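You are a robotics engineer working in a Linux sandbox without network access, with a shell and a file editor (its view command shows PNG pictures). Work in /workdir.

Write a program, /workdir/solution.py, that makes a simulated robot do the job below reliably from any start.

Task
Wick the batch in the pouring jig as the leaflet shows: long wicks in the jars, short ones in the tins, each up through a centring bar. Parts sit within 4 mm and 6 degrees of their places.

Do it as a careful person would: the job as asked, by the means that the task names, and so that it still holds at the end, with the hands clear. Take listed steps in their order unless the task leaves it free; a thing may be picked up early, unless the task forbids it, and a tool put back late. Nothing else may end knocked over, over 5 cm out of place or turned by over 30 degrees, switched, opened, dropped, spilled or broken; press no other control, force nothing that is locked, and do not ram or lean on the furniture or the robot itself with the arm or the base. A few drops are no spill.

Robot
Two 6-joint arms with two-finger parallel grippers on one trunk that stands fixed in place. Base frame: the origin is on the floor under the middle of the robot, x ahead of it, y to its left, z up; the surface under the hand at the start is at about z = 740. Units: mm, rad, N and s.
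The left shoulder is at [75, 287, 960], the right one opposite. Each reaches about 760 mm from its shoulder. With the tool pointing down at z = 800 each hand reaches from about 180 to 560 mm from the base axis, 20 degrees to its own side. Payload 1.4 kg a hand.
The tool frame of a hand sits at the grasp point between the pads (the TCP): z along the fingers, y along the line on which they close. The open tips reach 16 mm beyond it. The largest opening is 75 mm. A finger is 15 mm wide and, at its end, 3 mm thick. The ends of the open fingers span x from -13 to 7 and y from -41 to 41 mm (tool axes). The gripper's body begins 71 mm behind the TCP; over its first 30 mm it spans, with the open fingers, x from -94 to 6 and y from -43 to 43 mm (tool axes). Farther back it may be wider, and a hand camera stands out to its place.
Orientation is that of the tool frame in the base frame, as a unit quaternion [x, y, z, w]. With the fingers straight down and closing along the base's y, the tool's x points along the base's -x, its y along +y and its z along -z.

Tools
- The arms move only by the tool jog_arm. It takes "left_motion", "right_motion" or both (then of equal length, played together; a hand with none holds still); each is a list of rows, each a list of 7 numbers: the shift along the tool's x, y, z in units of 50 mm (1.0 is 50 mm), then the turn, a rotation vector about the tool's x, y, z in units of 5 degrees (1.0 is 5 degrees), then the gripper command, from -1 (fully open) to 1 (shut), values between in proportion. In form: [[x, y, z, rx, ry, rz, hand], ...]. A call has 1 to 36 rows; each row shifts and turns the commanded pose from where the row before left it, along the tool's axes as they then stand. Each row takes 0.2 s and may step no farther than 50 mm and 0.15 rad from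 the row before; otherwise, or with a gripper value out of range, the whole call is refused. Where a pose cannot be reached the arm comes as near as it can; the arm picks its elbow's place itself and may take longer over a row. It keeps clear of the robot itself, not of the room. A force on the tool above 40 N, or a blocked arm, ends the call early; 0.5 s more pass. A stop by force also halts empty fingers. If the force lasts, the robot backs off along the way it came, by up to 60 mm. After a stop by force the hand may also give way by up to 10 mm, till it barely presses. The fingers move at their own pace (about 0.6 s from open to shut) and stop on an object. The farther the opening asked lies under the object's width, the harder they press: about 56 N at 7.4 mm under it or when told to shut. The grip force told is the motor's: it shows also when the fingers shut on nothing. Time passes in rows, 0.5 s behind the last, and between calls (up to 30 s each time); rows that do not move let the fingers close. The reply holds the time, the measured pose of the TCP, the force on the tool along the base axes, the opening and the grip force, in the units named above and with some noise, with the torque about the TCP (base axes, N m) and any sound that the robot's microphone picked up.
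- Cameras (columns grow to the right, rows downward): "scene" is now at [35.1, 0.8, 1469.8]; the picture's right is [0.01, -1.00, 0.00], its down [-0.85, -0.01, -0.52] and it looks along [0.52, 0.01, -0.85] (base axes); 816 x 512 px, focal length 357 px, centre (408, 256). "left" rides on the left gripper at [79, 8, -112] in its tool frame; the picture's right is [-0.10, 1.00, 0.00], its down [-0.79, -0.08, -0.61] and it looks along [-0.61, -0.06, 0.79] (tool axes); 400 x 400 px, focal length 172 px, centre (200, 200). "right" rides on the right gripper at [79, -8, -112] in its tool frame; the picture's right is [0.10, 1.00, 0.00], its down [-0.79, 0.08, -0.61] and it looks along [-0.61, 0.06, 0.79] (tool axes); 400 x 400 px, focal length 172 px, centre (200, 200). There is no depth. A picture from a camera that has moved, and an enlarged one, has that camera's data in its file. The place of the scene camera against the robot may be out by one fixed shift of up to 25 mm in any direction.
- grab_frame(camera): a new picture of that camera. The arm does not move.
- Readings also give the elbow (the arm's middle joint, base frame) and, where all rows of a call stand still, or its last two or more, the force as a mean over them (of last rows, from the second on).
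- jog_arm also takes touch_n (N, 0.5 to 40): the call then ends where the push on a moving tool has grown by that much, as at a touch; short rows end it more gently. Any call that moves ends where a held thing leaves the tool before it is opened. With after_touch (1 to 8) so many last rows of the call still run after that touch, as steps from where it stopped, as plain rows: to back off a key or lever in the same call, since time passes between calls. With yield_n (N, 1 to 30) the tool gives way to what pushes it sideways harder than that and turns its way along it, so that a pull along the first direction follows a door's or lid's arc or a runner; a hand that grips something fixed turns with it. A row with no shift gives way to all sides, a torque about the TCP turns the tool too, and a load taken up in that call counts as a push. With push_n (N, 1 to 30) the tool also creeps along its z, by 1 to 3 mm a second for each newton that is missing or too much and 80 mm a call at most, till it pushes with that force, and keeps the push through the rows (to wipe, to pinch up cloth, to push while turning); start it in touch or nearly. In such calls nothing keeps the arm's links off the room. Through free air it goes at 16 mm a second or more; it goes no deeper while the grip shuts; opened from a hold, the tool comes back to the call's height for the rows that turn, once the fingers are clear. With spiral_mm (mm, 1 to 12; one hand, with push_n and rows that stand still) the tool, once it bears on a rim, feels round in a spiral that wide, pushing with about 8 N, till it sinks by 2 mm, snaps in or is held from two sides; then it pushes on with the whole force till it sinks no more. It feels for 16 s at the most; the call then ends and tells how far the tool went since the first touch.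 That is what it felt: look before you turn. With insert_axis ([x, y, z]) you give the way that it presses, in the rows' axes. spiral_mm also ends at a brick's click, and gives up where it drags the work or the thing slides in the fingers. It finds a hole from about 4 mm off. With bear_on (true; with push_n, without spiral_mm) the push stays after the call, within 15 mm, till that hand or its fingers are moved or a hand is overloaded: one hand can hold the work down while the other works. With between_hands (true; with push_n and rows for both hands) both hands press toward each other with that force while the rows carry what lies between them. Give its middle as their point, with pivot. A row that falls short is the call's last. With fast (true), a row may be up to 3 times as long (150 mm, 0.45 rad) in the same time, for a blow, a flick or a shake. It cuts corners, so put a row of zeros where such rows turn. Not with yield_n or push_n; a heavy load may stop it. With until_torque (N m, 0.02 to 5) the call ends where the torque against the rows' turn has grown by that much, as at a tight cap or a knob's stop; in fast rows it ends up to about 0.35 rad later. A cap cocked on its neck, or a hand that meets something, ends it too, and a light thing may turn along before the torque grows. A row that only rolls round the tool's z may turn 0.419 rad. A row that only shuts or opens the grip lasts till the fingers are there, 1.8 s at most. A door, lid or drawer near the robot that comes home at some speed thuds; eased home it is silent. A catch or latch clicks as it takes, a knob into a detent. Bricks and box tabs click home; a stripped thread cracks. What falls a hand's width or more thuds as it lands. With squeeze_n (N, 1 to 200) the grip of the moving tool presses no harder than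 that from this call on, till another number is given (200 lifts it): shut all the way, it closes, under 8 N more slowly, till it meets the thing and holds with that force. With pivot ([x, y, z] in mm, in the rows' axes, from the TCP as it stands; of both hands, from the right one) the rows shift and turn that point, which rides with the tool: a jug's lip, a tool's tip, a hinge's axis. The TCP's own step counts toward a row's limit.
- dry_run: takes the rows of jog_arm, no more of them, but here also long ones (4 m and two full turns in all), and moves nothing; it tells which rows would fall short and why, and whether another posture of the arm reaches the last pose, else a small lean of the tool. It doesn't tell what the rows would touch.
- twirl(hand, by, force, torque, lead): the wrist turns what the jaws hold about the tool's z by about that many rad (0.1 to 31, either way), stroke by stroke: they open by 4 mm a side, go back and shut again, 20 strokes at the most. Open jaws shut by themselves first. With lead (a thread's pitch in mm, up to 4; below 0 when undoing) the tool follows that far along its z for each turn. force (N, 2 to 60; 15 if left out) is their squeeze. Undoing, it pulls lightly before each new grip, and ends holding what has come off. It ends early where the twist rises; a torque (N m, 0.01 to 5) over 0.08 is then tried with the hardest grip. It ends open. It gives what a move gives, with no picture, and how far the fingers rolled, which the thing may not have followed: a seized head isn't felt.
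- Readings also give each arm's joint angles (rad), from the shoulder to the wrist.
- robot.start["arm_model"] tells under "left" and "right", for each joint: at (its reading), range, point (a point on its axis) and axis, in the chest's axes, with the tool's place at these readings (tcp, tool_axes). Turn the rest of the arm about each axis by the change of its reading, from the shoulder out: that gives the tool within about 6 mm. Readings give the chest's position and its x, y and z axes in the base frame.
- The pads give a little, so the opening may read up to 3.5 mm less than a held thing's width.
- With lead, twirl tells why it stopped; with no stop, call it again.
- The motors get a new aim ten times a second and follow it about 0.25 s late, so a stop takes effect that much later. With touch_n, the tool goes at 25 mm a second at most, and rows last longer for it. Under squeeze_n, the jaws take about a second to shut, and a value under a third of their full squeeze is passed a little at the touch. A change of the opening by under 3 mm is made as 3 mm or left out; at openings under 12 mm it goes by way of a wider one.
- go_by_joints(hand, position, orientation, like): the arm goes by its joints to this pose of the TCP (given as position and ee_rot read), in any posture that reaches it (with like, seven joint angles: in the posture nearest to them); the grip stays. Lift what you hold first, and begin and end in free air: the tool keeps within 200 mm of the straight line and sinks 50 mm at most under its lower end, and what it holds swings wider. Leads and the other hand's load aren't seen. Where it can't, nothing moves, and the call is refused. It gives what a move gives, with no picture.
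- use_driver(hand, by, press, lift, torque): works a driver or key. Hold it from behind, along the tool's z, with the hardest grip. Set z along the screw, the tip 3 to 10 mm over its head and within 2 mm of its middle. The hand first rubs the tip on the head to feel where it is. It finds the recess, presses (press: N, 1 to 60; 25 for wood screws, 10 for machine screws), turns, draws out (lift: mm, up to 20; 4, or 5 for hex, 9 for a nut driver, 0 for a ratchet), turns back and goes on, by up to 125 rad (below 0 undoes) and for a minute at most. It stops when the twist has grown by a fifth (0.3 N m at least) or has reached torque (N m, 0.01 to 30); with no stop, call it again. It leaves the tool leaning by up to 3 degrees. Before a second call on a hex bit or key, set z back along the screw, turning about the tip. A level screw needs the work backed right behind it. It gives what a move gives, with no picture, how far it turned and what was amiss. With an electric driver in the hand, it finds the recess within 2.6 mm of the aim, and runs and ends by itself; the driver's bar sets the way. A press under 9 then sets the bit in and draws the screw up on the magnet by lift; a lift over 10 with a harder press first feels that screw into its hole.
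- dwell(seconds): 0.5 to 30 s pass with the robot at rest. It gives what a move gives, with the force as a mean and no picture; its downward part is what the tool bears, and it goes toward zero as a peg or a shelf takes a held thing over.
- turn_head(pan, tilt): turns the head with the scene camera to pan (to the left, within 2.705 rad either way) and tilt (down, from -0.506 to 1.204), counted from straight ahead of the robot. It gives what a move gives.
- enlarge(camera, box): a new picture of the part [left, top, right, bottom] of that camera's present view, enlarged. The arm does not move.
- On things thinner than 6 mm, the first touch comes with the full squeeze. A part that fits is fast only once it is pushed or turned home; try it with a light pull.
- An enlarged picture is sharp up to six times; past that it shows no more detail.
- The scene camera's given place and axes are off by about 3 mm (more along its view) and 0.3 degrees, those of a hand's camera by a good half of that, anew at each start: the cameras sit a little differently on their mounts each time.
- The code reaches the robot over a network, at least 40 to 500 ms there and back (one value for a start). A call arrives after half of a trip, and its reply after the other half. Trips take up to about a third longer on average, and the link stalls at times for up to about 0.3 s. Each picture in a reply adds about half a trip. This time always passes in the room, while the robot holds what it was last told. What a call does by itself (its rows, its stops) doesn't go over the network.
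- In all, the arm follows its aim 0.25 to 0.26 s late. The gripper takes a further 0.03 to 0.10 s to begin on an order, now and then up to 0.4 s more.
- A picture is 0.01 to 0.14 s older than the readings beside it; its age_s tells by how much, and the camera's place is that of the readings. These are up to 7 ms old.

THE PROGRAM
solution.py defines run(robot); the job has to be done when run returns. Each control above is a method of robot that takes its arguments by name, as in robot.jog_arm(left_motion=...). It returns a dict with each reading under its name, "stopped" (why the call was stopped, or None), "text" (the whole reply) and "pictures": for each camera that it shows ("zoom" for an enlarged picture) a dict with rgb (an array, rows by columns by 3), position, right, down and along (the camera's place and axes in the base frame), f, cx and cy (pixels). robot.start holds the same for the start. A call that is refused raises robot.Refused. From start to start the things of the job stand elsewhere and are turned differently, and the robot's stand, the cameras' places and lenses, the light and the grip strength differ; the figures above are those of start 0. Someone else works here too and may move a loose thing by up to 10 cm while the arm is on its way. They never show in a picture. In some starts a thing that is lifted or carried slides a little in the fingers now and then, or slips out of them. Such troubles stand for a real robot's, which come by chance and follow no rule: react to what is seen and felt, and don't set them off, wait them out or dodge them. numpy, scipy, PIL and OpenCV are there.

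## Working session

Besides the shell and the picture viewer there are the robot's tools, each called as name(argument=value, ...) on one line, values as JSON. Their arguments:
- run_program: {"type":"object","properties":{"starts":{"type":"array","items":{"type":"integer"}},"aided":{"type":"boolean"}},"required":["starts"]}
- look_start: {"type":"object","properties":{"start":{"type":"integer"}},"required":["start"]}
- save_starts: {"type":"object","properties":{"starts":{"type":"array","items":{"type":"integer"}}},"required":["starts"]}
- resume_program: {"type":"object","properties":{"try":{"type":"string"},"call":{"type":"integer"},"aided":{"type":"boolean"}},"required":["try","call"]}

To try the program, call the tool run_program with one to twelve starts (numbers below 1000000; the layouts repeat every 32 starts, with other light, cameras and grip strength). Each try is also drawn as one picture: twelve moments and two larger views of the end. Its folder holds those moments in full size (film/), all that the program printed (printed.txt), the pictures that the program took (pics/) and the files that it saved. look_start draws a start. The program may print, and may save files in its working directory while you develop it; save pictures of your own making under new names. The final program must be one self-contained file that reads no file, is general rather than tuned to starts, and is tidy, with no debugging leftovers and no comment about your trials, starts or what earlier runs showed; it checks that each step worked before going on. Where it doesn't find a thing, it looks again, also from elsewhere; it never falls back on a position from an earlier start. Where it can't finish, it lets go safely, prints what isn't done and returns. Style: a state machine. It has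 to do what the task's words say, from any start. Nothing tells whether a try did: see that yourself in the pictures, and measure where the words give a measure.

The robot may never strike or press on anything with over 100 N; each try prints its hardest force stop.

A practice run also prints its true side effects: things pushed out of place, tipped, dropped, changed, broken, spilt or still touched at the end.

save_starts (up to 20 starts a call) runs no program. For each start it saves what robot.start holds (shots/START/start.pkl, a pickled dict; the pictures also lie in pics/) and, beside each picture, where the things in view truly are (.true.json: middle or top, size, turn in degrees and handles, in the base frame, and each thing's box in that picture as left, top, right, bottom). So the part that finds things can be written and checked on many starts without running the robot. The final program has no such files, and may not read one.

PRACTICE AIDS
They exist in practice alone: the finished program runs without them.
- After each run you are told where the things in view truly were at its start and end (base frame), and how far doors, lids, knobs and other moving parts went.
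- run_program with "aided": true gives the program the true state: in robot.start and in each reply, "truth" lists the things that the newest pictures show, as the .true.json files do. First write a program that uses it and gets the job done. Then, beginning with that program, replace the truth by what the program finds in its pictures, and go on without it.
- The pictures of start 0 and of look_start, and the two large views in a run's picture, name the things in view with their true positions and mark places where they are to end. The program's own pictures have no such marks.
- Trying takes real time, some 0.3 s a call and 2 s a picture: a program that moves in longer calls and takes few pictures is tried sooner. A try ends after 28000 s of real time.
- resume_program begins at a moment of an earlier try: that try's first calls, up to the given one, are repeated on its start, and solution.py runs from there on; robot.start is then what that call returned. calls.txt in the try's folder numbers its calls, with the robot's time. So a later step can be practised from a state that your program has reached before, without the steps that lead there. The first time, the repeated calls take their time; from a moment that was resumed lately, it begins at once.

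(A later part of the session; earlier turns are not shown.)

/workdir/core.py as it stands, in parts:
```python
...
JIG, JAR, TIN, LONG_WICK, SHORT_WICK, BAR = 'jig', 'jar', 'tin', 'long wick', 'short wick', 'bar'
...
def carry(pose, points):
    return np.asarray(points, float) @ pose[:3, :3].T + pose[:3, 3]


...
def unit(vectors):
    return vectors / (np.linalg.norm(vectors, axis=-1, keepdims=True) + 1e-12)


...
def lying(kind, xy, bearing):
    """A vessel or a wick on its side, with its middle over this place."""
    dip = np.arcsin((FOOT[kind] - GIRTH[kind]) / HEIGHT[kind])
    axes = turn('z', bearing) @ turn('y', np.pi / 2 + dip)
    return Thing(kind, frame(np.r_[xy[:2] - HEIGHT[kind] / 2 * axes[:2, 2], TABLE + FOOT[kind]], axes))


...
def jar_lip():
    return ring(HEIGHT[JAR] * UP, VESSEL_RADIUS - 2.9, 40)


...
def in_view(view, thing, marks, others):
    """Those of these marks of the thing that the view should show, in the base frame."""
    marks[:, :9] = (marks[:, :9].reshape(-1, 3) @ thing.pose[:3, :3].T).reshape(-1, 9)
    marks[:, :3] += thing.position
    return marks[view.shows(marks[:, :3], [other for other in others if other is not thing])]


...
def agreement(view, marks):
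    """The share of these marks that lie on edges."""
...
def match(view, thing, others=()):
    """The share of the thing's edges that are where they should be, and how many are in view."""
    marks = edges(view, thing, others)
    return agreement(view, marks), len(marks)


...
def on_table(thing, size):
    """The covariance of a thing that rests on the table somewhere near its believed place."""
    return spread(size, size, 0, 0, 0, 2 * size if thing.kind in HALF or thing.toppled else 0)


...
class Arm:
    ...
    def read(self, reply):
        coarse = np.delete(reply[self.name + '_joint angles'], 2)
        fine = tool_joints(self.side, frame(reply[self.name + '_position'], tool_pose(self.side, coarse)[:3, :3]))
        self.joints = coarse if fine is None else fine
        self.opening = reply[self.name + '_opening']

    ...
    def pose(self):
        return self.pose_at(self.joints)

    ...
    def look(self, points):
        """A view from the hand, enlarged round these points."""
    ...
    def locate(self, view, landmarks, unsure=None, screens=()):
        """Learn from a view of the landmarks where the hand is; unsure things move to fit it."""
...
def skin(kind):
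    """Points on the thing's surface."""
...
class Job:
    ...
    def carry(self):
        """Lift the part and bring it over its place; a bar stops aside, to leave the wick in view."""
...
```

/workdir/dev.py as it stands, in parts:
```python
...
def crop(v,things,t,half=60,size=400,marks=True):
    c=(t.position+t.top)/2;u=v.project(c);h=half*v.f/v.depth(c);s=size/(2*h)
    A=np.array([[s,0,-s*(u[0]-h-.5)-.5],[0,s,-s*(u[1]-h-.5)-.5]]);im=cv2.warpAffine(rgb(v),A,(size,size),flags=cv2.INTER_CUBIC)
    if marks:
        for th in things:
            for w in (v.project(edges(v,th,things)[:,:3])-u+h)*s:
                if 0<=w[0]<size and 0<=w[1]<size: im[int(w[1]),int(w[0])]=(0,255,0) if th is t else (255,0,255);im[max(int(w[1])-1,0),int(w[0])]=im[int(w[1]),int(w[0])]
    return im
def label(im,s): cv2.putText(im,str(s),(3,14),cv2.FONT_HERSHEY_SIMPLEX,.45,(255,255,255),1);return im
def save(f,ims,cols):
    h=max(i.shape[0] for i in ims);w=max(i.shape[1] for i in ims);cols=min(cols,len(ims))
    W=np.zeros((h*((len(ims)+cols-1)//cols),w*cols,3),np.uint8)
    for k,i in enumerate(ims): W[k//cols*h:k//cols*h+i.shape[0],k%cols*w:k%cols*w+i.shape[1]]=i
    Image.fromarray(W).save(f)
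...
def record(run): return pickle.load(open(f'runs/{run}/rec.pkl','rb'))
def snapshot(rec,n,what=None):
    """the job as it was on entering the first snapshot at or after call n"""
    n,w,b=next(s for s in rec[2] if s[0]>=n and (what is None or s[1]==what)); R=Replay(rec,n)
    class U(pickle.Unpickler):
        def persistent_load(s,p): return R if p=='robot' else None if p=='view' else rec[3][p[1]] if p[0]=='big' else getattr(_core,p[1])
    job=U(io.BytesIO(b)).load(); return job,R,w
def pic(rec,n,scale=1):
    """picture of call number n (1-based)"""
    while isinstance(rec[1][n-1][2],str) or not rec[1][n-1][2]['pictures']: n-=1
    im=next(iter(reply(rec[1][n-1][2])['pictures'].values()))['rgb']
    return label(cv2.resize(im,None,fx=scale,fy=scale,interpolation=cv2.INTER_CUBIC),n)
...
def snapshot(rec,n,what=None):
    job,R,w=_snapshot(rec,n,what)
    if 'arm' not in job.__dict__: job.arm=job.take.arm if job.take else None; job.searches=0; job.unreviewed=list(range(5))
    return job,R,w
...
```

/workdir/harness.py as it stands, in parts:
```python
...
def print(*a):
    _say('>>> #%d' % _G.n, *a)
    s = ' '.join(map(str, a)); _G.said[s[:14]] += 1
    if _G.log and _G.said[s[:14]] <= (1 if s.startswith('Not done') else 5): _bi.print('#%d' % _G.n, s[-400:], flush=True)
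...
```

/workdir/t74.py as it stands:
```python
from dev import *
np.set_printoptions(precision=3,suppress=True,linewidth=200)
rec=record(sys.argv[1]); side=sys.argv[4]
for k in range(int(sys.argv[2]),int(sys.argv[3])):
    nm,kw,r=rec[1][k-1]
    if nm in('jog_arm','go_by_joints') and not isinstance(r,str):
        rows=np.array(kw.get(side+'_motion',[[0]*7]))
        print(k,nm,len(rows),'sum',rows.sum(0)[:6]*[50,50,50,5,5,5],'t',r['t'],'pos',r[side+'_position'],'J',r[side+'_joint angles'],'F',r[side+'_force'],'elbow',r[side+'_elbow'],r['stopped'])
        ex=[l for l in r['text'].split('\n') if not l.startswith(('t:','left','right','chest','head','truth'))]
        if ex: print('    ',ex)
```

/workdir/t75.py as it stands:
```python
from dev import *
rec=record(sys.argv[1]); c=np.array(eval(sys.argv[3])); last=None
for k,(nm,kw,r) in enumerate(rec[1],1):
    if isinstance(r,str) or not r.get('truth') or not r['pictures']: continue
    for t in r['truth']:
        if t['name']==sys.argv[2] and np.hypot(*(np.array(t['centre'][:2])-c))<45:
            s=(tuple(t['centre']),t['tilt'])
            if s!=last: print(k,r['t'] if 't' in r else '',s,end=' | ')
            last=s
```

```bash
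cd /workdir; export OMP_NUM_THREADS=1 OPENBLAS_NUM_THREADS=1; grep -v "^TEXT" runs/030_start247/log.txt | sed -n 1,12p | cut -c1-170;  grep -v "^TEXT" runs/030_start247/log.txt | awk '/#8[0-9] t=/{p=1} p' | head -42 | cut -c1-190; python3 t74.py 030_start247 93 98 right | cut -c1-250
```

```text
#12 SURVEY {'jar': 3, 'tin': 2, 'bar': 5, 'short wick': 2, 'long wick': 3} [0, 0, 0, 0, 0]
  #16 cal left [ -0.8 -12.   -1.4  -1.5  -1.2   1.6]
  #20 cal left [-1.   0.6  2.1  0.6 -0.8  0.2]
  #24 cal left [-2.1 -1.5 -0.  -0.5  0.1 -0.4]
  #28 cal left [-0.3  0.  -0.2 -0.1  0.1  0.3]
  #33 cal right [  5.2 -35.8 -14.8  -4.5   6.1  -2.3]
  #37 cal right [ 1.3  4.4  0.1 -2.8 -0.4  0.6]
#38 t=69 CHOOSE tin at [645.2 -12.2] -> 3 right tilt 44 az 30/30 open 74 gap 14/6
  #42 part True s=0.96 loc [-1.1  8.5 -2.5  1.2  1.2 -0.1] |  true-est [0.1 1.4 0. ] tilt 0/0.0
  #45 part True s=0.95 loc [1.  4.1 0.5 0.6 0.1 0.1] |  true-est [1.2 3.8 0. ] tilt 0/0.0
  #51 settle True n=5 from [-2.9 -0.2 -5.9] to [ 1.1 -0.2 -0.  -0.2 -0.5  0.1]
  #54 part True s=1.0 loc [ 2.3  1.   0.4 -0.1  0.2 -0.4] |  true-est [3.  2.6 0. ] tilt 0/0.0
#84 t=146 CHOOSE tin at [ 671.7 -104.2] -> [312.   23.6 740. ] right tilt 38 az 15/90 open 74 gap 13/17
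  #88 part False s=0.33 loc FAILED |  true-est [-9.3  4.8  0. ] tilt 0/0.0
>>> #88 Setback: the tin or a thing near it is not where it was
#95 SURVEY {'tin': 1, 'jar': 3, 'bar': 5, 'short wick': 2, 'long wick': 3} [0, 0, 0, 1, 0]
#95 t=167 CHOOSE tin at [ 671.6 -104.1] -> 1 right tilt 44 az -15/45 open 74 gap 16/4
>>> #97 STOPPED stopped (right hand): the force on the tool passed its limit at 40 N (the readings are from after the stop); the commanded pose is now the measured one
  #99 part False s=0.23 loc FAILED |  true-est [10.4  5.7  0. ] tilt 0/0.0
>>> #99 Setback: the tin or a thing near it is not where it was
#107 SURVEY {'jar': 3, 'tin': 1, 'bar': 5, 'short wick': 2, 'long wick': 3} [0, 0, 0, 1, 0]
#107 t=198 CHOOSE tin at [ 671.6 -104.1] -> [312.   23.6 740. ] right tilt 38 az 45/90 open 74 gap 4/17
>>> #109 STOPPED stopped (right hand): the force on the tool passed its limit at 40 N (the readings are from after the stop); the commanded pose is now the measured one
  #111 part False s=0.18 loc [-11.1  -3.5  -4.3  -0.5   1.    0.4] |  true-est [-2.9 -0.5  0. ] tilt 0/0.0
>>> #111 Setback: the tin or a thing near it is not where it was
#118 SURVEY {'tin': 1, 'jar': 3, 'bar': 5, 'short wick': 2, 'long wick': 3} [0, 0, 0, 1, 0]
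#118 t=228 CHOOSE tin at [ 671.6 -104.1] -> 1 right tilt 44 az 15/45 open 74 gap 12/4
  #122 part False s=0.96 loc [ 0.3  0.2  0.3  0.1 -0.  -0. ] |  true-est [8.2 9.8 0. ] tilt 0/0.0
>>> #122 Setback: the tin or a thing near it is not where it was
#129 SURVEY {'jar': 3, 'tin': 1, 'bar': 5, 'short wick': 2, 'long wick': 3} [0, 0, 0, 1, 0]
#129 t=258 CHOOSE tin at [ 671.6 -104.1] -> 1 right tilt 44 az -15/45 open 74 gap 16/4
>>> #131 STOPPED stopped (right hand): the force on the tool passed its limit at 40 N (the readings are from after the stop); the commanded pose is now the measured one
  #133 part False s=0.0 loc FAILED |  true-est [-5.4 -1.6  0. ] tilt 0/0.0
>>> #133 Setback: the tin or a thing near it is not where it was
#141 SURVEY {'jar': 3, 'tin': 1, 'bar': 5, 'short wick': 2, 'long wick': 3} [0, 0, 0, 1, 0]
#141 t=290 CHOOSE tin at [ 671.7 -104.1] -> [312.   23.6 740. ] right tilt 38 az 45/90 open 74 gap 4/17
>>> #143 STOPPED stopped (right hand): the force on the tool passed its limit at 40 N (the readings are from after the stop); the commanded pose is now the measured one
  #145 part True s=0.8 loc [ 5.5  1.9 11.4  1.9 -3.  -0.5] |  true-est [0.6 4.5 0. ] tilt 0/0.0
  #148 part False s=0.29 loc FAILED |  true-est [-10.3  -1.2   0. ] tilt 0/0.0
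>>> #148 Setback: the tin or a thing near it is not where it was
#155 SURVEY {'jar': 3, 'tin': 1, 'bar': 5, 'short wick': 2, 'long wick': 3} [0, 0, 0, 1, 0]
#155 t=327 CHOOSE tin at [ 671.7 -101. ] -> [312.   23.6 740. ] right tilt 44 az 15/90 open 74 gap 13/16
  #159 part True s=0.94 loc [ 0.9  0.2 -3.8  0.1  0.4  0. ] |  true-est [0.3 6.2 0. ] tilt 0/0.0
  #162 part True s=0.92 loc [ 0.4  0.2 -0.   0.2 -0.2  0. ] |  true-est [ 3.2 10.   0. ] tilt 0/0.0
  #166 settle True n=3 from [-2.4  0.6 -6.2] to [-0.3 -1.3  0.  -0.2 -0.1  0.3]
  #169 part True s=0.93 loc [ 0.1  0.1  0.7 -0.   0.2 -0. ] |  true-est [ 5.4 10.3  0. ] tilt 0/0.0
  #173 settle True n=4 from [3.2 0.  3.6] to [ 0.7  0.7  0.9  0.4  0.3 -0.1]
  #177 load True s=0.96 loc FAILED | hold [22.1 -0.3 22.1] axis [-39.1   0.6 -41.9] open 52.4 true-est [ 5.9  8.8 -2.3] tilt 0/1.1
  #180 load True s=0.92 loc [ 5.5 -7.1  0.1 -0.2  0.2 -0.4] | hold [22.2 -0.3 21.9] axis [-39.3   0.2 -41.7] open 52.4 true-est [ 0.7 -0.7  0.2] tilt 1/0.9
  #181 glide [-2.2 -1.4 -0.9 -0.4  0.4 -0.1] F [ 0.9 -0.1  2.5]
  #183 load True s=0.99 loc [ 1.8 -2.1  1.6  0.3 -0.   0. ] | hold [22.2 -0.3 21.9] axis [-39.3   0.2 -41.7] open 52.4 true-est [-0.2 -0.3  0.4] tilt 0/0.4
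  #185 settle True n=2 from [-1.9 -1.7  4.6] to [-0.7  0.1 -0.5 -0.2  0.3  0.2]
  #186 glide [-0.2  0.5  0.9  0.1  0.1  0.1] F [ 1.5 -0.3  2.2]
  #190 check True s=0.82 loc [-0.2 -1.4 -0.2 -0.1  0.3  0.1] | off [-1.7  1.1  0.   0.  -0.   0. ] top [-1.7  1.1  0. ] true-est [ 0.7 -0.  -0. ] tilt 0/0.0
96 jog_arm 26 sum [-111.62   750.712   81.648  -24.357  -45.015  -37.436] t 188.0 pos [665.6, -69.7, 926.9] J [0.452, 1.131, 0.0, 0.504, 0.714, 2.049, 0.511] F [-8.2, -4.2, -1.5] elbow [292.9, -187.0, 1072.0] None
97 go_by_joints 1 sum [0 0 0 0 0 0] t 189.4 pos [647.6, -78.9, 873.2] J [0.45, 1.164, 0.0, 0.586, 0.735, 2.047, 0.51] F [6.0, 3.4, -0.7] elbow [296.0, -186.1, 1064.9] stopped (right hand): the force on the tool passed its limit at 40 N (the readings 
     ['stops so far: 1, the hardest at 40 N', 'stopped (right hand): the force on the tool passed its limit at 40 N (the readings are from after the stop); the commanded pose is now the measured one']
```

```bash
cd /workdir && grep -v "^TEXT" runs/030_start229/log.txt | awk '/#4[23][0-9] t=/{p=1} p' | head -48 | cut -c1-215
```

```text
#421 t=630 CHOOSE long wick at [ 374.5 -140.6] -> 2 left tilt -12 az 60/60 open 30 gap 17/9
  #426 part True s=0.88 loc [ 1.   1.9 -0.5  0.2 -0.5  0.4] |  true-est [-0.5  0.6 -0. ] tilt 0/0.0
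  #429 part True s=0.87 loc [-0.   0.3 -0.7  0.2 -0.2  0.2] |  true-est [-0.5  0.3 -0. ] tilt 0/0.0
  #430 settle True n=0 from [ 1.   0.6 -0.4] to [ 1.   0.6 -0.4 -0.   0.   0.2]
  #433 part True s=1.0 loc [ 0.7  0.5 -0.1  0.1 -0.3  0.2] |  true-est [-0.6  0.5 -0. ] tilt 0/0.0
  #435 settle True n=2 from [-0.5 -2.   4. ] to [-0.1  0.8 -1.5 -0.2  0.   0.1]
  #439 load True s=0.95 loc [-0.2 -0.3  0.1 -0.1  0.   0.1] | hold [-22.9   0.3  90.8] axis [ 13.6  -0.3 -55.7] open 2.0 true-est [-1.2  0.7 -0.5] tilt 1/1.2
  #442 load True s=1.0 loc [-0.2 -1.  -1.  -0.  -0.  -0.2] | hold [-22.7   0.   90.8] axis [ 13.5  -0.1 -55.7] open 2.0 true-est [-0.8  0.1  2.4] tilt 1/0.4
  #443 glide [ 2.3 -0.9  3.3  0.1 -0.5  0. ] F [-0.6 -0.2  1.2]
  #445 load True s=1.0 loc [-0.1 -0.2  0.6  0.1 -0.1 -0.1] | hold [-22.7  -0.   90.8] axis [ 13.5  -0.1 -55.7] open 2.0 true-est [-0.9  1.3  3.3] tilt 1/0.7
  #451 settle True n=6 from [ 2.5 -1.4  7.6] to [ 0.3 -0.7 -0.5  0.6  0.3  0. ]
  #452 glide [ -5.8 -27.6  44.4  -7.4   0.8   0.7] F [-0.3  0.1 15.3]
>>> #452 Trying again: the long wick was caught on its way down
  #455 load True s=0.45 loc [ 1.   1.1 -0.7  0.1 -0.1  0.3] | hold [-21.1   2.3  91.1] axis [ 12.6  -1.3 -55.9] open 2.0 true-est [ 6.5 13.   8.5] tilt 15/6.9
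  #459 load True s=0.44 loc [ 0.2  0.4 -0.2 -0.  -0.   0. ] | hold [-18.6   1.9  91.7] axis [ 11.1  -1.1 -56.2] open 2.0 true-est [ 6.4 12.8 10.3] tilt 21/1.7
  #460 glide [ 0.2 -1.4  1.  -0.2 -0.2  0.1] F [0.5 1.2 0.9]
  #462 load True s=0.47 loc [-0.3  0.1  0.5  0.1  0.1  0. ] | hold [-21.8   3.8  91. ] axis [ 13.   -2.1 -55.8] open 2.0 true-est [ 7.2 11.2 11. ] tilt 22/2.0
  #464 settle True n=2 from [-0.   2.5  5. ] to [-0.7  0.3  0.1 -0.1  0.1  0.2]
  #465 glide [ 3.8  1.5  2.7  0.3 -0.5  0.1] F [ 1.2 -0.1  2.1]
  #467 load True s=0.21 loc [-0.2 -1.1 -0.  -0.  -0.  -0.2] | hold [-21.8   3.8  91. ] axis [ 13.   -2.1 -55.8] open 2.0 true-est [13.6 21.7 21.1] tilt 53/0.6
  #475 settle True n=8 from [ 3.3 -0.1  6.3] to [ 1.3 -0.5  1.2  0.6 -0.6 -0.9]
  #476 glide [ 6.5  1.1  3.3  0.1 -1.   0.2] F [ 1.  -0.5  1. ]
  #477 glide [-0.5 -0.5  0.4 -0.   0.   0.6] F [-0.4  1.2 -1.3]
  #479 load True s=0.22 loc [ 0.9  1.2 -0.7  0.2 -0.1  0.1] | hold [-21.8   3.8  91. ] axis [ 13.   -2.1 -55.8] open 2.0 true-est [15.5 27.5 23.4] tilt 58/0.0
  #483 settle True n=4 from [0.1 1.1 3.3] to [ 0.1 -0.1  0.2  0.1  0.4  0.6]
  #484 glide [ 0.2 -0.2  4.3  0.   0.2  0.2] F [1.5 0.7 2.5]
  #488 check False s=0.46 loc [ 0.1 -0.1 -0.3 -0.1  0.   0. ] | off [0. 0. 0. 0. 0. 0.] top [0. 0. 0.] true-est [-16.   33.  -24.7] tilt 114/0.0
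  #491 check True s=0.42 loc [ 1.1  0.5  0.2 -0.   0.1  0.2] | off [-3.4  4.7 -0.2  8.2 -5.5 -0. ] top [-12.8  -9.2  -1.6] true-est [ -7.9  35.2 -23.8] tilt 114/9.9
  #494 check False s=0.46 loc [ 0.5 -0.1 -1.4  0.2  0.2  0. ] | off [  5.6   0.7  -1.1  -9.6 -11.1   0.3] top [-13.3  16.8  -4.3] true-est [-12.2  24.3 -22. ] tilt 114/14.7
  #497 check False s=0.36 loc [-0.2 -0.7 -1.1  0.2  0.1 -0.2] | off [  3.4   0.5   0.6 -15.7  -4.   -0.1] top [-3.3 27.  -3.3] true-est [-16.1  19.3 -23.3] tilt 114/16.2
>>> #497 Trying again: the long wick sits badly
#497 t=735 CHOOSE long wick at [447. 128.] -> 2 left tilt 0 az -135/-90 open 30 gap 6/9
  #501 part False s=0.48 loc [ 0.3  0.4 -0.4  0.3 -0.   0.1] |  true-est [-10.2  26.3 -23.9] tilt 114/9.9
>>> #501 Setback: the long wick or a thing near it is not where it was
  #503 check False s=0.26 loc [ 0.2  0.1 -0.1  0.   0.   0. ] | off [0. 0. 0. 0. 0. 0.] top [0. 0. 0.] true-est [-16.   33.  -24.7] tilt 114/0.0
  #506 check False s=0.78 loc [ 0.1 -1.3 -0.8 -0.2 -0.1 -0.2] | off [ -8.1  -5.8  -0.2 -15.   -5.5   0. ] top [-17.3  19.5  -4. ] true-est [ -3.3  26.1 -22.6] tilt 114/15.9
  #509 check False s=0.74 loc [ 0.4 -1.1  0.1  0.  -0.  -0.2] | off [  5.9   5.3   3.9  -4.7 -12.5  -0. ] top [-15.3  13.2   1.2] true-est [-11.3  23.7 -27.2] tilt 114/13.3
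  #512 check False s=0.19 loc [-0.4 -0.9 -1.   0.1  0.2 -0.1] | off [-1.2 -0.3 -2.8 -7.1 -7.3  0.2] top [-13.6  11.7  -4.4] true-est [ -8.6  27.3 -21.1] tilt 114/10.2
>>> #512 Setback: the long wick does not show at its place
#519 SURVEY {'bar': 5} [2, 2, 1, 2, 2]
#523 SEARCH [ 522.4  226.6 1010.9] [-0.  -0.   0.4  0.3 -0.   0. ] {'bar': 5, 'long wick': 1} 12396.0
#531 SEARCH [ 296.6  198.  1010.5] [0.6 0.7 0.2 0.1 0.  0.2] {'bar': 5, 'long wick': 1} 8757.0
#539 SEARCH [ 440.5  344.2 1008.7] [ 1.3 -0.7 -0.3 -0.2  0.1 -0.1] {'bar': 5} 7654.0
#543 SEARCH [ 403.3  338.1 1013.8] [0.5 0.2 0.4 0.1 0.  0.2] {'bar': 5} 6819.0
#547 SEARCH [ 295.1  -91.1 1007.7] [ 0.8  0.9 -0.   0.3 -0.2  0.1] {'bar': 5} 5973.0
#551 SEARCH [ 237.   189.2 1011.5] [-0.7  0.1  0.7  0.1  0.1 -0.2] {'bar': 5} 5282.0
>>> #553 STOPPED stopped in row 32 (right hand): the arm was blocked (arm near the robot's body); the commanded pose is now the measured one
#553 SEARCH [ 237.   189.2 1011.5] [-0.7  0.1  0.7  0.1  0.1 -0.2] {'bar': 5} 4691.0
```

```bash
cd /workdir && export OMP_NUM_THREADS=1 OPENBLAS_NUM_THREADS=1; python3 t75.py 030_start229 'amber jar' '[445,130]' | cut -c1-120 | tail -22; grep -v "^TEXT" runs/030_start229/log.txt | awk '/#12[0-9] /{p=1} p' | grep -E "CHOOSE jar|check|>>>|TOPPLED|SURVEY" | head -22 | cut -c1-200; python3 - <<'E'
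from dev import *
rec=record('030_start247')
for n in (86,97,109,131,143): print(n,rec[1][n-1][0],{k:np.round(v,2) for k,v in rec[1][n-1][1].items() if k in('position','like')},rec[1][n-2][2]['right_position'],rec[1][n-1][2]['right_position'],rec[1][n-1][2]['right_joint angles'])
r2=record('030_start229')
save('v/m.png',[cv2.resize(pic(rec,n),(400,400)) for n in (87,88,98,110)]+[cv2.resize(pic(r2,n),(400,400)) for n in (441,442,445,454)],4)
E
```

```text
177  ((428.0, 123.0, 848.0), 178) | 180  ((426.0, 120.0, 798.0), 178) | 191  ((434.0, 120.0, 787.0), 180) | 466  ((445.0
>>> #126 STAGED drop jar 25
>>> #127 Setback: the jar has left the fingers
#134 SURVEY {'jar': 3, 'bar': 5, 'short wick': 2, 'long wick': 3} [0, 1, 0, 1, 0]
#138 TOPPLED jar [314.  412.7 767. ] 132.93246149770908 true-est [ 0.9 -1.7  0. ] tilt 90/90.0
#138 t=210 CHOOSE jar at [337.1 387.8] -> 0 left tilt -44 az -47/120 open 65 gap 10/11
>>> #145 Setback: the jar or a thing near it is not where it was
#152 SURVEY {'jar': 3, 'bar': 5, 'short wick': 2, 'long wick': 3} [0, 1, 0, 1, 0]
#156 TOPPLED jar [314.2 412.5 767. ] -46.90995559405755 true-est [ 0.7 -1.4  0. ] tilt 90/90.0
#156 t=242 CHOOSE jar at [290.9 437.3] -> 2 left tilt 64 az -47/-45 open 74 gap 12/12
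  #192 check True s=0.8 loc [-0.2 -0.1  0.1  0.1  0.   0. ] | off [-0.4  0.1  0.5 -0.5  0.2 -0. ] top [-0.2  0.7  0.5] true-est [-0.7 -0.4 -0. ] tilt 180/0.5
#192 t=300 CHOOSE jar at [526.8 307.7] -> 4 left tilt 0 az 90/-150 open 74 gap 18/13
  #227 check True s=0.87 loc [ 0.9  1.2 -1.3  0.3 -0.1  0.1] | off [ 0.2  0.2 -0.3  0.3 -0.7  0. ] top [-0.7 -0.2 -0.3] true-est [ 0.3 -0.   0.8] tilt 0/0.8
#227 t=358 CHOOSE jar at [530.7 123.1] -> 0 left tilt 8 az 45/0 open 74 gap 16/13
  #260 check True s=0.86 loc [-0.1  1.  -0.3  0.1  0.2  0.3] | off [-0.4  0.   0.  -0.2  0.6 -0. ] top [ 0.4  0.2 -0. ] true-est [-1.   0.9  0.5] tilt 0/0.7
  #295 check False s=0.45 loc [ 0.7  1.  -1.   0.1 -0.   0.3] | off [0. 0. 0. 0. 0. 0.] top [0. 0. 0.] true-est [ 1.  -0.   0.3] tilt 0/0.0
  #298 check True s=0.78 loc [ 0.7  1.2 -1.7  0.1 -0.3  0.2] | off [-0.7  0.3 -2.   0.5  2.5  0. ] top [ 2.4 -0.3 -2.1] true-est [0.2 0.  2.3] tilt 0/2.6
  #335 check False s=0.66 loc [ 0.6  0.6 -0.7  0.  -0.1  0.1] | off [0. 0. 0. 0. 0. 0.] top [0. 0. 0.] true-est [0.  1.  0.3] tilt 0/0.0
  #338 check True s=0.8 loc [-0.1 -1.1  0.2  0.  -0.  -0.2] | off [ 0.3  0.3  0.6  0.  -0.  -0. ] top [0.3 0.3 0.6] true-est [-0.3  0.7 -0.3] tilt 0/0.0
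  #380 check False s=0.88 loc [ 0.3  0.1 -0.3  0.  -0.1 -0.1] | off [0. 0. 0. 0. 0. 0.] top [0. 0. 0.] true-est [-0.   1.   0.3] tilt 0/0.0
  #383 check True s=1.0 loc [ 1.1 -1.1 -0.5  0.2  0.2  0.1] | off [ 0.2  0.3  1.3  0.   0.5 -0. ] top [1.  0.2 1.3] true-est [-0.6  0.7 -1. ] tilt 0/0.5
  #418 check False s=0.98 loc [-0.4  0.6 -0.5 -0.   0.2 -0.1] | off [0. 0. 0. 0. 0. 0.] top [0. 0. 0.] true-est [ 0.  -1.   0.3] tilt 0/0.0
  #421 check True s=1.0 loc [-0.2  1.2 -0.3 -0.  -0.1  0.2] | off [-0.2 -0.5  1.4  0.   0.2  0. ] top [ 0.2 -0.5  1.4] true-est [-0.  -0.5 -1.1] tilt 0/0.2
86 go_by_joints {'position': array([664.76, -78.82, 917.94]), 'like': array([0.37, 1.1 , 0.  , 0.55, 0.7 , 1.65, 0.03])} [664.1, -76.6, 935.6] [662.2, -77.7, 919.4] [0.37, 1.077, 0.0, 0.595, 0.679, 1.648, 0.038]
97 go_by_joints {'position': array([665.18, -70.06, 917.97]), 'like': array([0.45, 1.16, 0.  , 0.46, 0.74, 2.05, 0.51])} [665.6, -69.7, 926.9] [647.6, -78.9, 873.2] [0.45, 1.164, 0.0, 0.586, 0.735, 2.047, 0.51]
109 go_by_joints {'position': array([662.47, -74.29, 917.99]), 'like': array([ 0.31,  1.16,  0.  ,  0.44,  0.79,  1.28, -0.44])} [661.5, -75.6, 921.8] [644.6, -82.1, 876.4] [0.309, 1.131, 0.0, 0.609, 0.752, 1.283, -0.435]
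131 go_by_joints {'position': array([665.6 , -68.09, 919.28]), 'like': array([0.45, 1.18, 0.  , 0.43, 0.76, 2.05, 0.52])} [658.1, -71.3, 905.7] [638.3, -81.8, 853.1] [0.45, 1.196, 0.0, 0.574, 0.78, 2.037, 0.525]
143 go_by_joints {'position': array([661.92, -73.79, 919.95]), 'like': array([ 0.31,  1.12,  0.  ,  0.52,  0.74,  1.28, -0.44])} [661.4, -76.6, 920.1] [645.8, -81.8, 879.1] [0.309, 1.124, 0.0, 0.614, 0.744, 1.279, -0.431]
```

View /workdir/v/m.png

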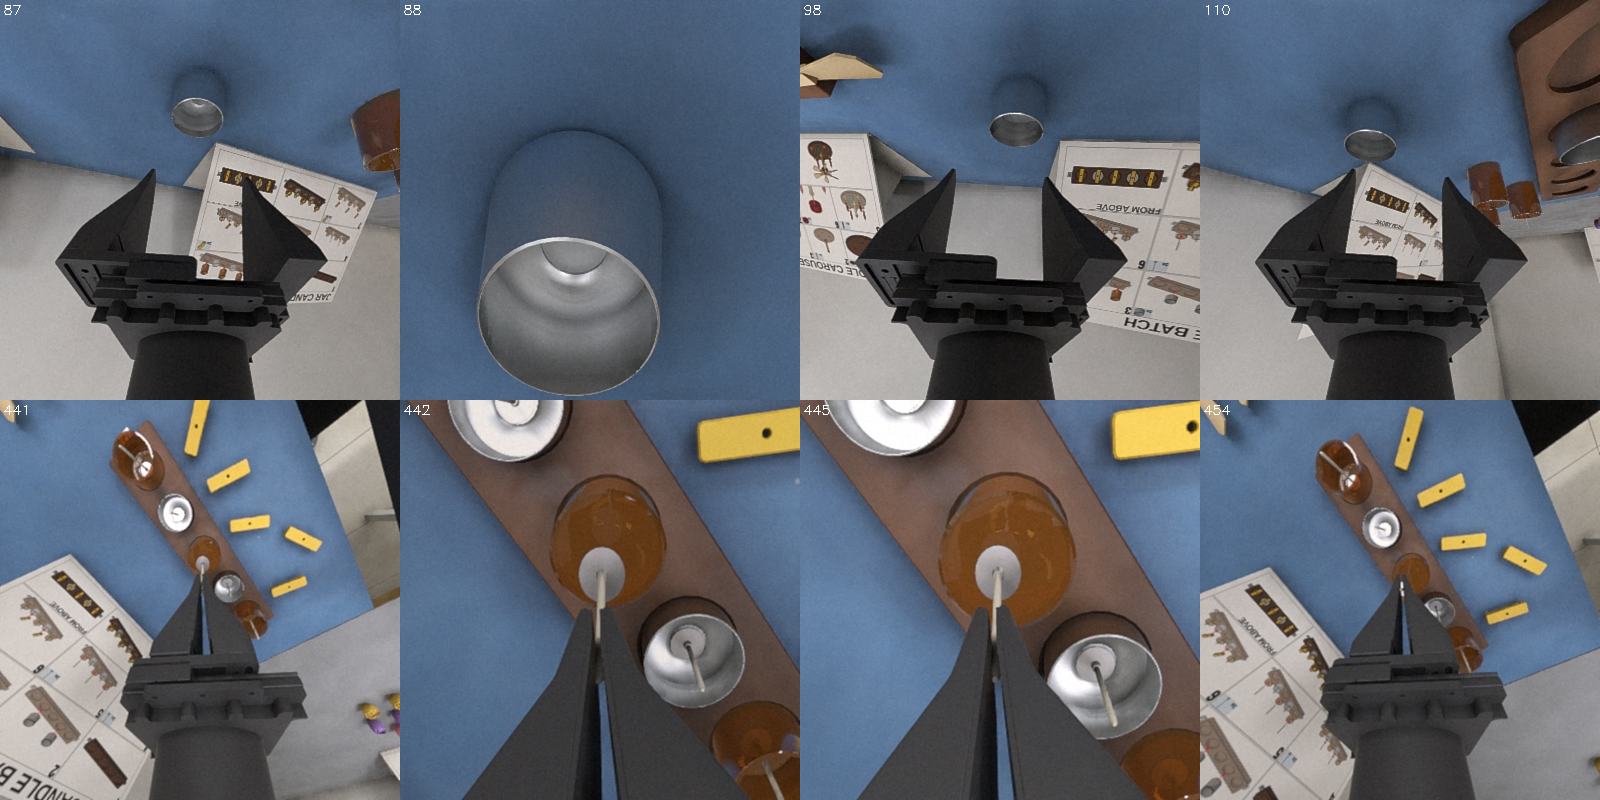

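```bash
cd /workdir && export OMP_NUM_THREADS=1 OPENBLAS_NUM_THREADS=1; ./build.sh; grep -n "def jar_lip" -B1 -A12 src/20_vision.py; grep -n "def agreement" -A14 src/20_vision.py; grep -n "^def edges" -A48 src/20_vision.py; for r in 234 235 247; do grep -v "^TEXT" runs/030_start$r/log.txt | awk '/STAGED/{p=1} p' | grep -E "CHOOSE|part |>>>|TOPPLED|SURVEY" | head -12 | cut -c1-170; echo; done
```

```text
118-
119:def jar_lip():
120-    return ring(HEIGHT[JAR] * UP, VESSEL_RADIUS - 2.9, 40)
121-
122-
123-def vessel_edges(kind, eye):
124-    top, radius = HEIGHT[kind], VESSEL_RADIUS - 0.2
125-    marks = [ring((top - 0.5) * UP, radius, 60, None if eye[2] > top else eye, (0.1, 2))]
126-    if kind == JAR and eye[2] > top:
127-        marks.append(jar_lip())
128-    away = np.hypot(*eye[:2])
129-    if away > radius + 5:
130-        marks.append(ring(1.2 * UP, radius + 0.2, 48, None if eye[2] < 0 else eye, (0.1, 2)))
131-        for side in (-1, 1):
238:def agreement(view, marks):
239-    """The share of these marks that lie on edges."""
240-    if len(marks) < 8:
241-        return 0.0
242-    probe = Probe(view, marks)
243-    offset, strength = probe.seek(2.0)
244-    near = np.abs(offset) < 0.5 + 0.5 * probe.grain / probe.scale
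245-    return float(np.mean(near & (strength > FAINT)))
246-
247-
248-def match(view, thing, others=()):
249-    """The share of the thing's edges that are where they should be, and how many are in view."""
250-    marks = edges(view, thing, others)
251-    return agreement(view, marks), len(marks)
252-
171:def edges(view, thing, others=()):
172-    eye, kind = carry(inverse(thing.pose), view.eye), thing.kind
173-    marks = (jig_edges(eye) if kind == JIG else bar_edges(eye) if kind == BAR else
174-             vessel_edges(kind, eye) if kind in VESSELS else
175-             wick_edges(kind, eye, thing.pinched) if kind in WICKS else finger_edges())
176-    return in_view(view, thing, marks, others)
177-
178-
179-class Probe:
180-    """Edge marks as they lie in a view, with the means to feel for the edges there."""
181-
182-    def __init__(self, view, marks):
183-        self.view, self.points, self.style = view, marks[:, :3], marks[:, 9]
184-        self.pixels = view.project(self.points)
185-        self.along = unit(view.project(self.points + 0.1 * marks[:, 3:6]) - self.pixels)
186-        self.across = self.along[:, ::-1] * [-1, 1]
187-        outward = view.project(self.points + 0.1 * marks[:, 6:9]) - self.pixels
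188-        self.across *= np.where((self.across * outward).sum(1) < 0, -1, 1)[:, None]
189-        self.scale = view.f / view.depth(self.points)
190-        self.grain = np.maximum(view.sample(self.pixels, view.grain), 0.3 * self.scale)
191-
192-    def strength(self, pixels, blur=0.0):
193-        """How much each of these pixels (..., marks, 2) looks like its mark's edge."""
194-        ridge = self.style == RIDGE
195-        gap = np.maximum(self.grain, blur * self.scale) + ridge * 1.2 * STEM_RADIUS * self.scale
196-        inner, outer = (self.view.sample(pixels + side * gap[:, None] * self.across) for side in (-1, 1))
197-        found = np.linalg.norm(inner - outer, axis=-1)
198-        yellow = self.style == YELLOW
199-        found[..., yellow] = np.maximum((inner - outer)[..., yellow, :] @ BAR_HUE, 0)
200-        if ridge.any():
201-            spread = (0.6 * STEM_RADIUS * self.scale[:, None] * self.across)[ridge]
202-            middle = sum(self.view.sample(pixels[..., ridge, :] + side * spread) for side in (-1, 0, 1)) / 3
203-            both = ((middle - inner[..., ridge, :]) * (middle - outer[..., ridge, :])).sum(-1)
204-            found[..., ridge] = np.sqrt(np.maximum(both, 0))
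205-        return found
206-
207-    def seek(self, reach):
208-        """How far (mm) across each mark the likeliest edge within reach lies, and its strength."""
209-        reach = np.maximum(reach * self.scale, 2.0 * self.grain)
210-        share = np.linspace(-1, 1, 25)
211-        pixels = self.pixels + (share[:, None] * reach)[..., None] * self.across
212-        found = sum(self.strength(pixels + side * self.grain[:, None] * self.along) for side in (-1, 0, 1)) / 3
213-        peak = (found[1:-1] >= found[:-2]) & (found[1:-1] > found[2:])
214-        best = (found[1:-1] * peak * np.exp(-share[1:-1, None] ** 2)).argmax(0)
215-        column = np.arange(len(best))
216-        before, at, after = (found[best + k, column] for k in range(3))
217-        fine = np.clip(0.5 * (before - after) / np.minimum(before - 2 * at + after, -1e-6), -0.5, 0.5)
218-        return (share[best + 1] + fine / 12) * reach / self.scale, at * peak[best, column]
219-
>>> #175 STAGED drop jar 25
>>> #176 Setback: the jar has left the fingers
#183 SURVEY {'jar': 2, 'bar': 5, 'short wick': 2, 'long wick': 3} [1, 1, 0, 1, 0]
#187 TOPPLED jar [681.9 505.  767. ] 112.25116178361944 true-est [-0.9 -1.2  0. ] tilt 90/90.0
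#187 t=304 CHOOSE jar at [273.9 406.1] -> 2 left tilt 0 az 30/-105 open 74 gap 30/33
  #191 part True s=0.94 loc [ 0.6 -0.6  0.5 -0.3 -0.2 -0.1] |  true-est [ 0.6 -0.4 -0. ] tilt 0/0.0
  #194 part False s=0.0 loc [-0.1  0.1  0.6 -0.1 -0.2 -0. ] |  true-est [-56.9 -49.5  -0. ] tilt 0/0.0
>>> #194 Setback: the jar or a thing near it is not where it was
#201 SURVEY {'jar': 2, 'bar': 5, 'short wick': 2, 'long wick': 3} [1, 1, 0, 1, 0]
#205 TOPPLED jar [682.4 504.9 767. ] 112.20558807538869 true-est [-1.5 -1.1  0. ] tilt 90/90.0
#205 t=328 CHOOSE jar at [223.2 348.7] -> 2 left tilt 0 az -30/-105 open 74 gap 12/33
  #209 part True s=0.95 loc [ 0.2 -0.3  0.4 -0.2 -0.3  0.2] |  true-est [ 0.1 -0.3 -0. ] tilt 0/0.0

>>> #153 STAGED drop jar 65
>>> #154 Setback: the jar has left the fingers
#161 SURVEY {'jar': 2, 'bar': 5, 'short wick': 2, 'long wick': 3} [1, 1, 0, 1, 0]
#165 TOPPLED jar [599.9 222.  767. ] -109.81414063554482 true-est [-0.8 -0.3  0. ] tilt 90/90.0
#165 t=247 CHOOSE jar at [598.3 291.9] -> 2 left tilt -12 az 120/-120 open 74 gap 13/23
  #169 part True s=0.95 loc [ 0.7 -3.2  0.7 -0.1  0.4 -0.3] |  true-est [-0.7  0.3  0. ] tilt 0/0.0
  #172 part True s=0.96 loc [ 0.5 -1.3 -0.4 -0.2  0.1 -0. ] |  true-est [-0.7  0.4  0. ] tilt 0/0.0
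  #176 part True s=0.97 loc [ 0.2 -0.7  0.2 -0.1 -0.  -0.1] |  true-est [-0.8  0.6  0. ] tilt 0/0.0
>>> #199 Setback: no jar is in view that a hand can take
#207 SURVEY {'bar': 5, 'short wick': 2, 'long wick': 3, 'jar': 1} [1, 1, 1, 1, 0]
#211 TOPPLED jar [599.7 221.5 767. ] -109.38285255516222 true-est [-0.6  0.2  0. ] tilt 90/90.0
>>> #211 Setback: no jar is in view that a hand can take

>>> #315 STAGED drop jar 25
>>> #316 Setback: the jar has left the fingers
#323 SURVEY {'bar': 5, 'short wick': 2, 'long wick': 3, 'jar': 1} [1, 1, 1, 1, 0]
#327 TOPPLED jar [691.5 439.2 767. ] 47.042429975379676 true-est [-1.  -1.1  0. ] tilt 90/90.0
>>> #327 Setback: no jar is in view that a hand can take
#334 SURVEY {'bar': 5, 'short wick': 2, 'long wick': 3, 'jar': 1} [1, 1, 1, 1, 0]
#338 TOPPLED jar [691.7 438.1 767. ] 46.41930961205681 true-est [-1.2  0.1  0. ] tilt 90/90.0
>>> #338 Setback: no jar is in view that a hand can take
#345 SURVEY {'bar': 5, 'short wick': 2, 'long wick': 3, 'jar': 1} [1, 1, 1, 1, 0]
#349 TOPPLED jar [691.1 438.9 767. ] 46.97998547544238 true-est [-0.6 -0.7  0. ] tilt 90/90.0
>>> #349 Setback: no jar is in view that a hand can take
#356 SURVEY {'bar': 5, 'short wick': 2, 'long wick': 3, 'jar': 1} [1, 1, 1, 1, 0]
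```

```bash
cd /workdir && export OMP_NUM_THREADS=1 OPENBLAS_NUM_THREADS=1; cat > t88.py <<'E'
# all examine views of lying jars: lip agreement for the true way round
from dev import *
import re
out=[]
for d in sorted(glob.glob('runs/02[3-9]_*')+glob.glob('runs/03*')):
    if not os.path.exists(d+'/log.txt'): continue
    s=open(d+'/log.txt').read()
    if 'TOPPLED jar' not in s: continue
    rec=record(d[5:]); seen=[]
    for n,w,b in rec[2]:
        if w!='examine' or isinstance(b,str): continue
        job,R,_=snapshot(rec,n,'examine')
        P=[p for p in job.loose if p.toppled and p not in job.astray]
        if len(P)!=1 or P[0].kind!=JAR: continue
        p=P[0]
        if sum(np.linalg.norm(p.middle-m)<5 for m in seen)>1: continue
        seen.append(p.middle)
        k=R.n
        try:
            while rec[1][k][0]!='grab_frame': k+=1
        except IndexError: continue
        if rec[1][k][1]['camera']=='scene': continue
        arm=next(a for a in job.arms if a.name==rec[1][k][1]['camera']); arm.read(next(l[2] for l in rec[1][:k][::-1] if l[0] in('jog_arm','go_by_joints') and not isinstance(l[2],str))); R.n=k
        v=arm.look(carry(p.pose,skin(JAR))); arm.locate(v,job.things,{p:on_table(p,3)})
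        others=[t for t in job.things if t is not p]
        ways=[lying(JAR,p.middle,p.bearing+f) for f in (0,np.pi)]
        away,toward=sorted(ways,key=lambda w:w.pose[:3,2]@(v.eye-w.middle))
        a=agreement(v,in_view(v,toward,jar_lip(),others)); facing=unit(v.eye-p.middle)@toward.pose[:3,2]
        out.append((d[5:],k+2,a,facing,v,toward,away,others))
        print(len(out)-1,d[5:],k+2,'lip %.2f facing %.2f'%(a,facing),'match %.2f %.2f'%(match(v,toward,others)[0],match(v,away,others)[0]),flush=True)
ims=[label(crop(o[4],[o[5]],o[5],48,200,False),'%d %.2f f%.2f'%(k,o[2],o[3])) for k,o in enumerate(out)]
save('v/m.png',ims,8)
E
time python3 t88.py | awk '{printf "%s; ", $0}' | fold -w 2000
```

```text
0 023_start101 133 lip 0.65 facing 0.63 match 0.79 0.73; 1 023_start101 133 lip 0.65 facing 0.63 match 0.79 0.73; 2 023_start103 185 lip 0.55 facing 0.63 match 0.72 0.83; 3 023_start103 185 lip 0.55 facing 0.63 match 0.72 0.83; 4 023_start104 174 lip 0.17 facing 0.63 match 0.48 0.60; 5 023_start104 174 lip 0.17 facing 0.63 match 0.48 0.60; 6 023_start105 153 lip 0.00 facing 0.73 match 0.58 0.85; 7 023_start105 153 lip 0.00 facing 0.73 match 0.58 0.85; 8 023_start105 330 lip 0.05 facing 0.63 match 0.60 0.88; 9 023_start105 330 lip 0.05 facing 0.63 match 0.60 0.88; 10 023_start106 177 lip 0.62 facing 0.63 match 0.75 0.69; 11 023_start106 177 lip 0.62 facing 0.63 match 0.75 0.69; 12 023_start106 235 lip 0.62 facing 0.63 match 0.76 0.71; 13 023_start106 235 lip 0.62 facing 0.63 match 0.76 0.71; 14 024_start109 171 lip 0.88 facing 0.69 match 0.90 0.83; 15 024_start109 171 lip 0.88 facing 0.69 match 0.90 0.83; 16 024_start110 145 lip 0.65 facing 0.64 match 0.74 0.71; 17 024_start110 145 lip 0.65 facing 0.64 match 0.74 0.71; 18 024_start119 156 lip 0.40 facing 0.75 match 0.79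 0.89; 19 024_start119 156 lip 0.40 facing 0.75 match 0.79 0.89; 20 026_start113 166 lip 0.35 facing 0.63 match 0.66 0.70; 21 026_start113 166 lip 0.35 facing 0.63 match 0.66 0.70; 22 026_start119 158 lip 0.05 facing 0.74 match 0.58 0.83; 23 026_start119 158 lip 0.05 facing 0.74 match 0.58 0.83; 24 026_start124 190 lip 0.55 facing 0.71 match 0.77 0.88; 25 026_start124 190 lip 0.55 facing 0.71 match 0.77 0.88; 26 030_start227 134 lip 0.53 facing 0.04 match 0.85 0.78; 27 030_start227 134 lip 0.53 facing 0.04 match 0.85 0.78; 28 030_start229 138 lip 0.53 facing 0.51 match 0.72 0.87; 29 030_start229 138 lip 0.53 facing 0.51 match 0.72 0.87; 30 030_start231 189 lip 0.33 facing 0.70 match 0.75 0.78; 31 030_start231 189 lip 0.33 facing 0.70 match 0.75 0.78; 32 030_start234 187 lip 0.75 facing 0.37 match 0.77 0.92; 33 030_start234 187 lip 0.75 facing 0.37 match 0.77 0.92; 34 030_start235 165 lip 0.60 facing 0.
56 match 0.81 0.81; 35 030_start235 165 lip 0.60 facing 0.56 match 0.81 0.81; 36 030_start236 197 lip 0.12 facing 0.72 match 0.60 0.86; 37 030_start236 197 lip 0.12 facing 0.72 match 0.60 0.86; 38 030_start237 206 lip 0.00 facing 0.64 match 0.52 0.85; 39 030_start237 206 lip 0.00 facing 0.64 match 0.52 0.85; 40 030_start247 327 lip 0.17 facing 0.75 match 0.64 0.86; 41 030_start247 327 lip 0.17 facing 0.75 match 0.64 0.86; 
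real	0m20.046s
user	0m15.058s
sys	0m2.636s
```

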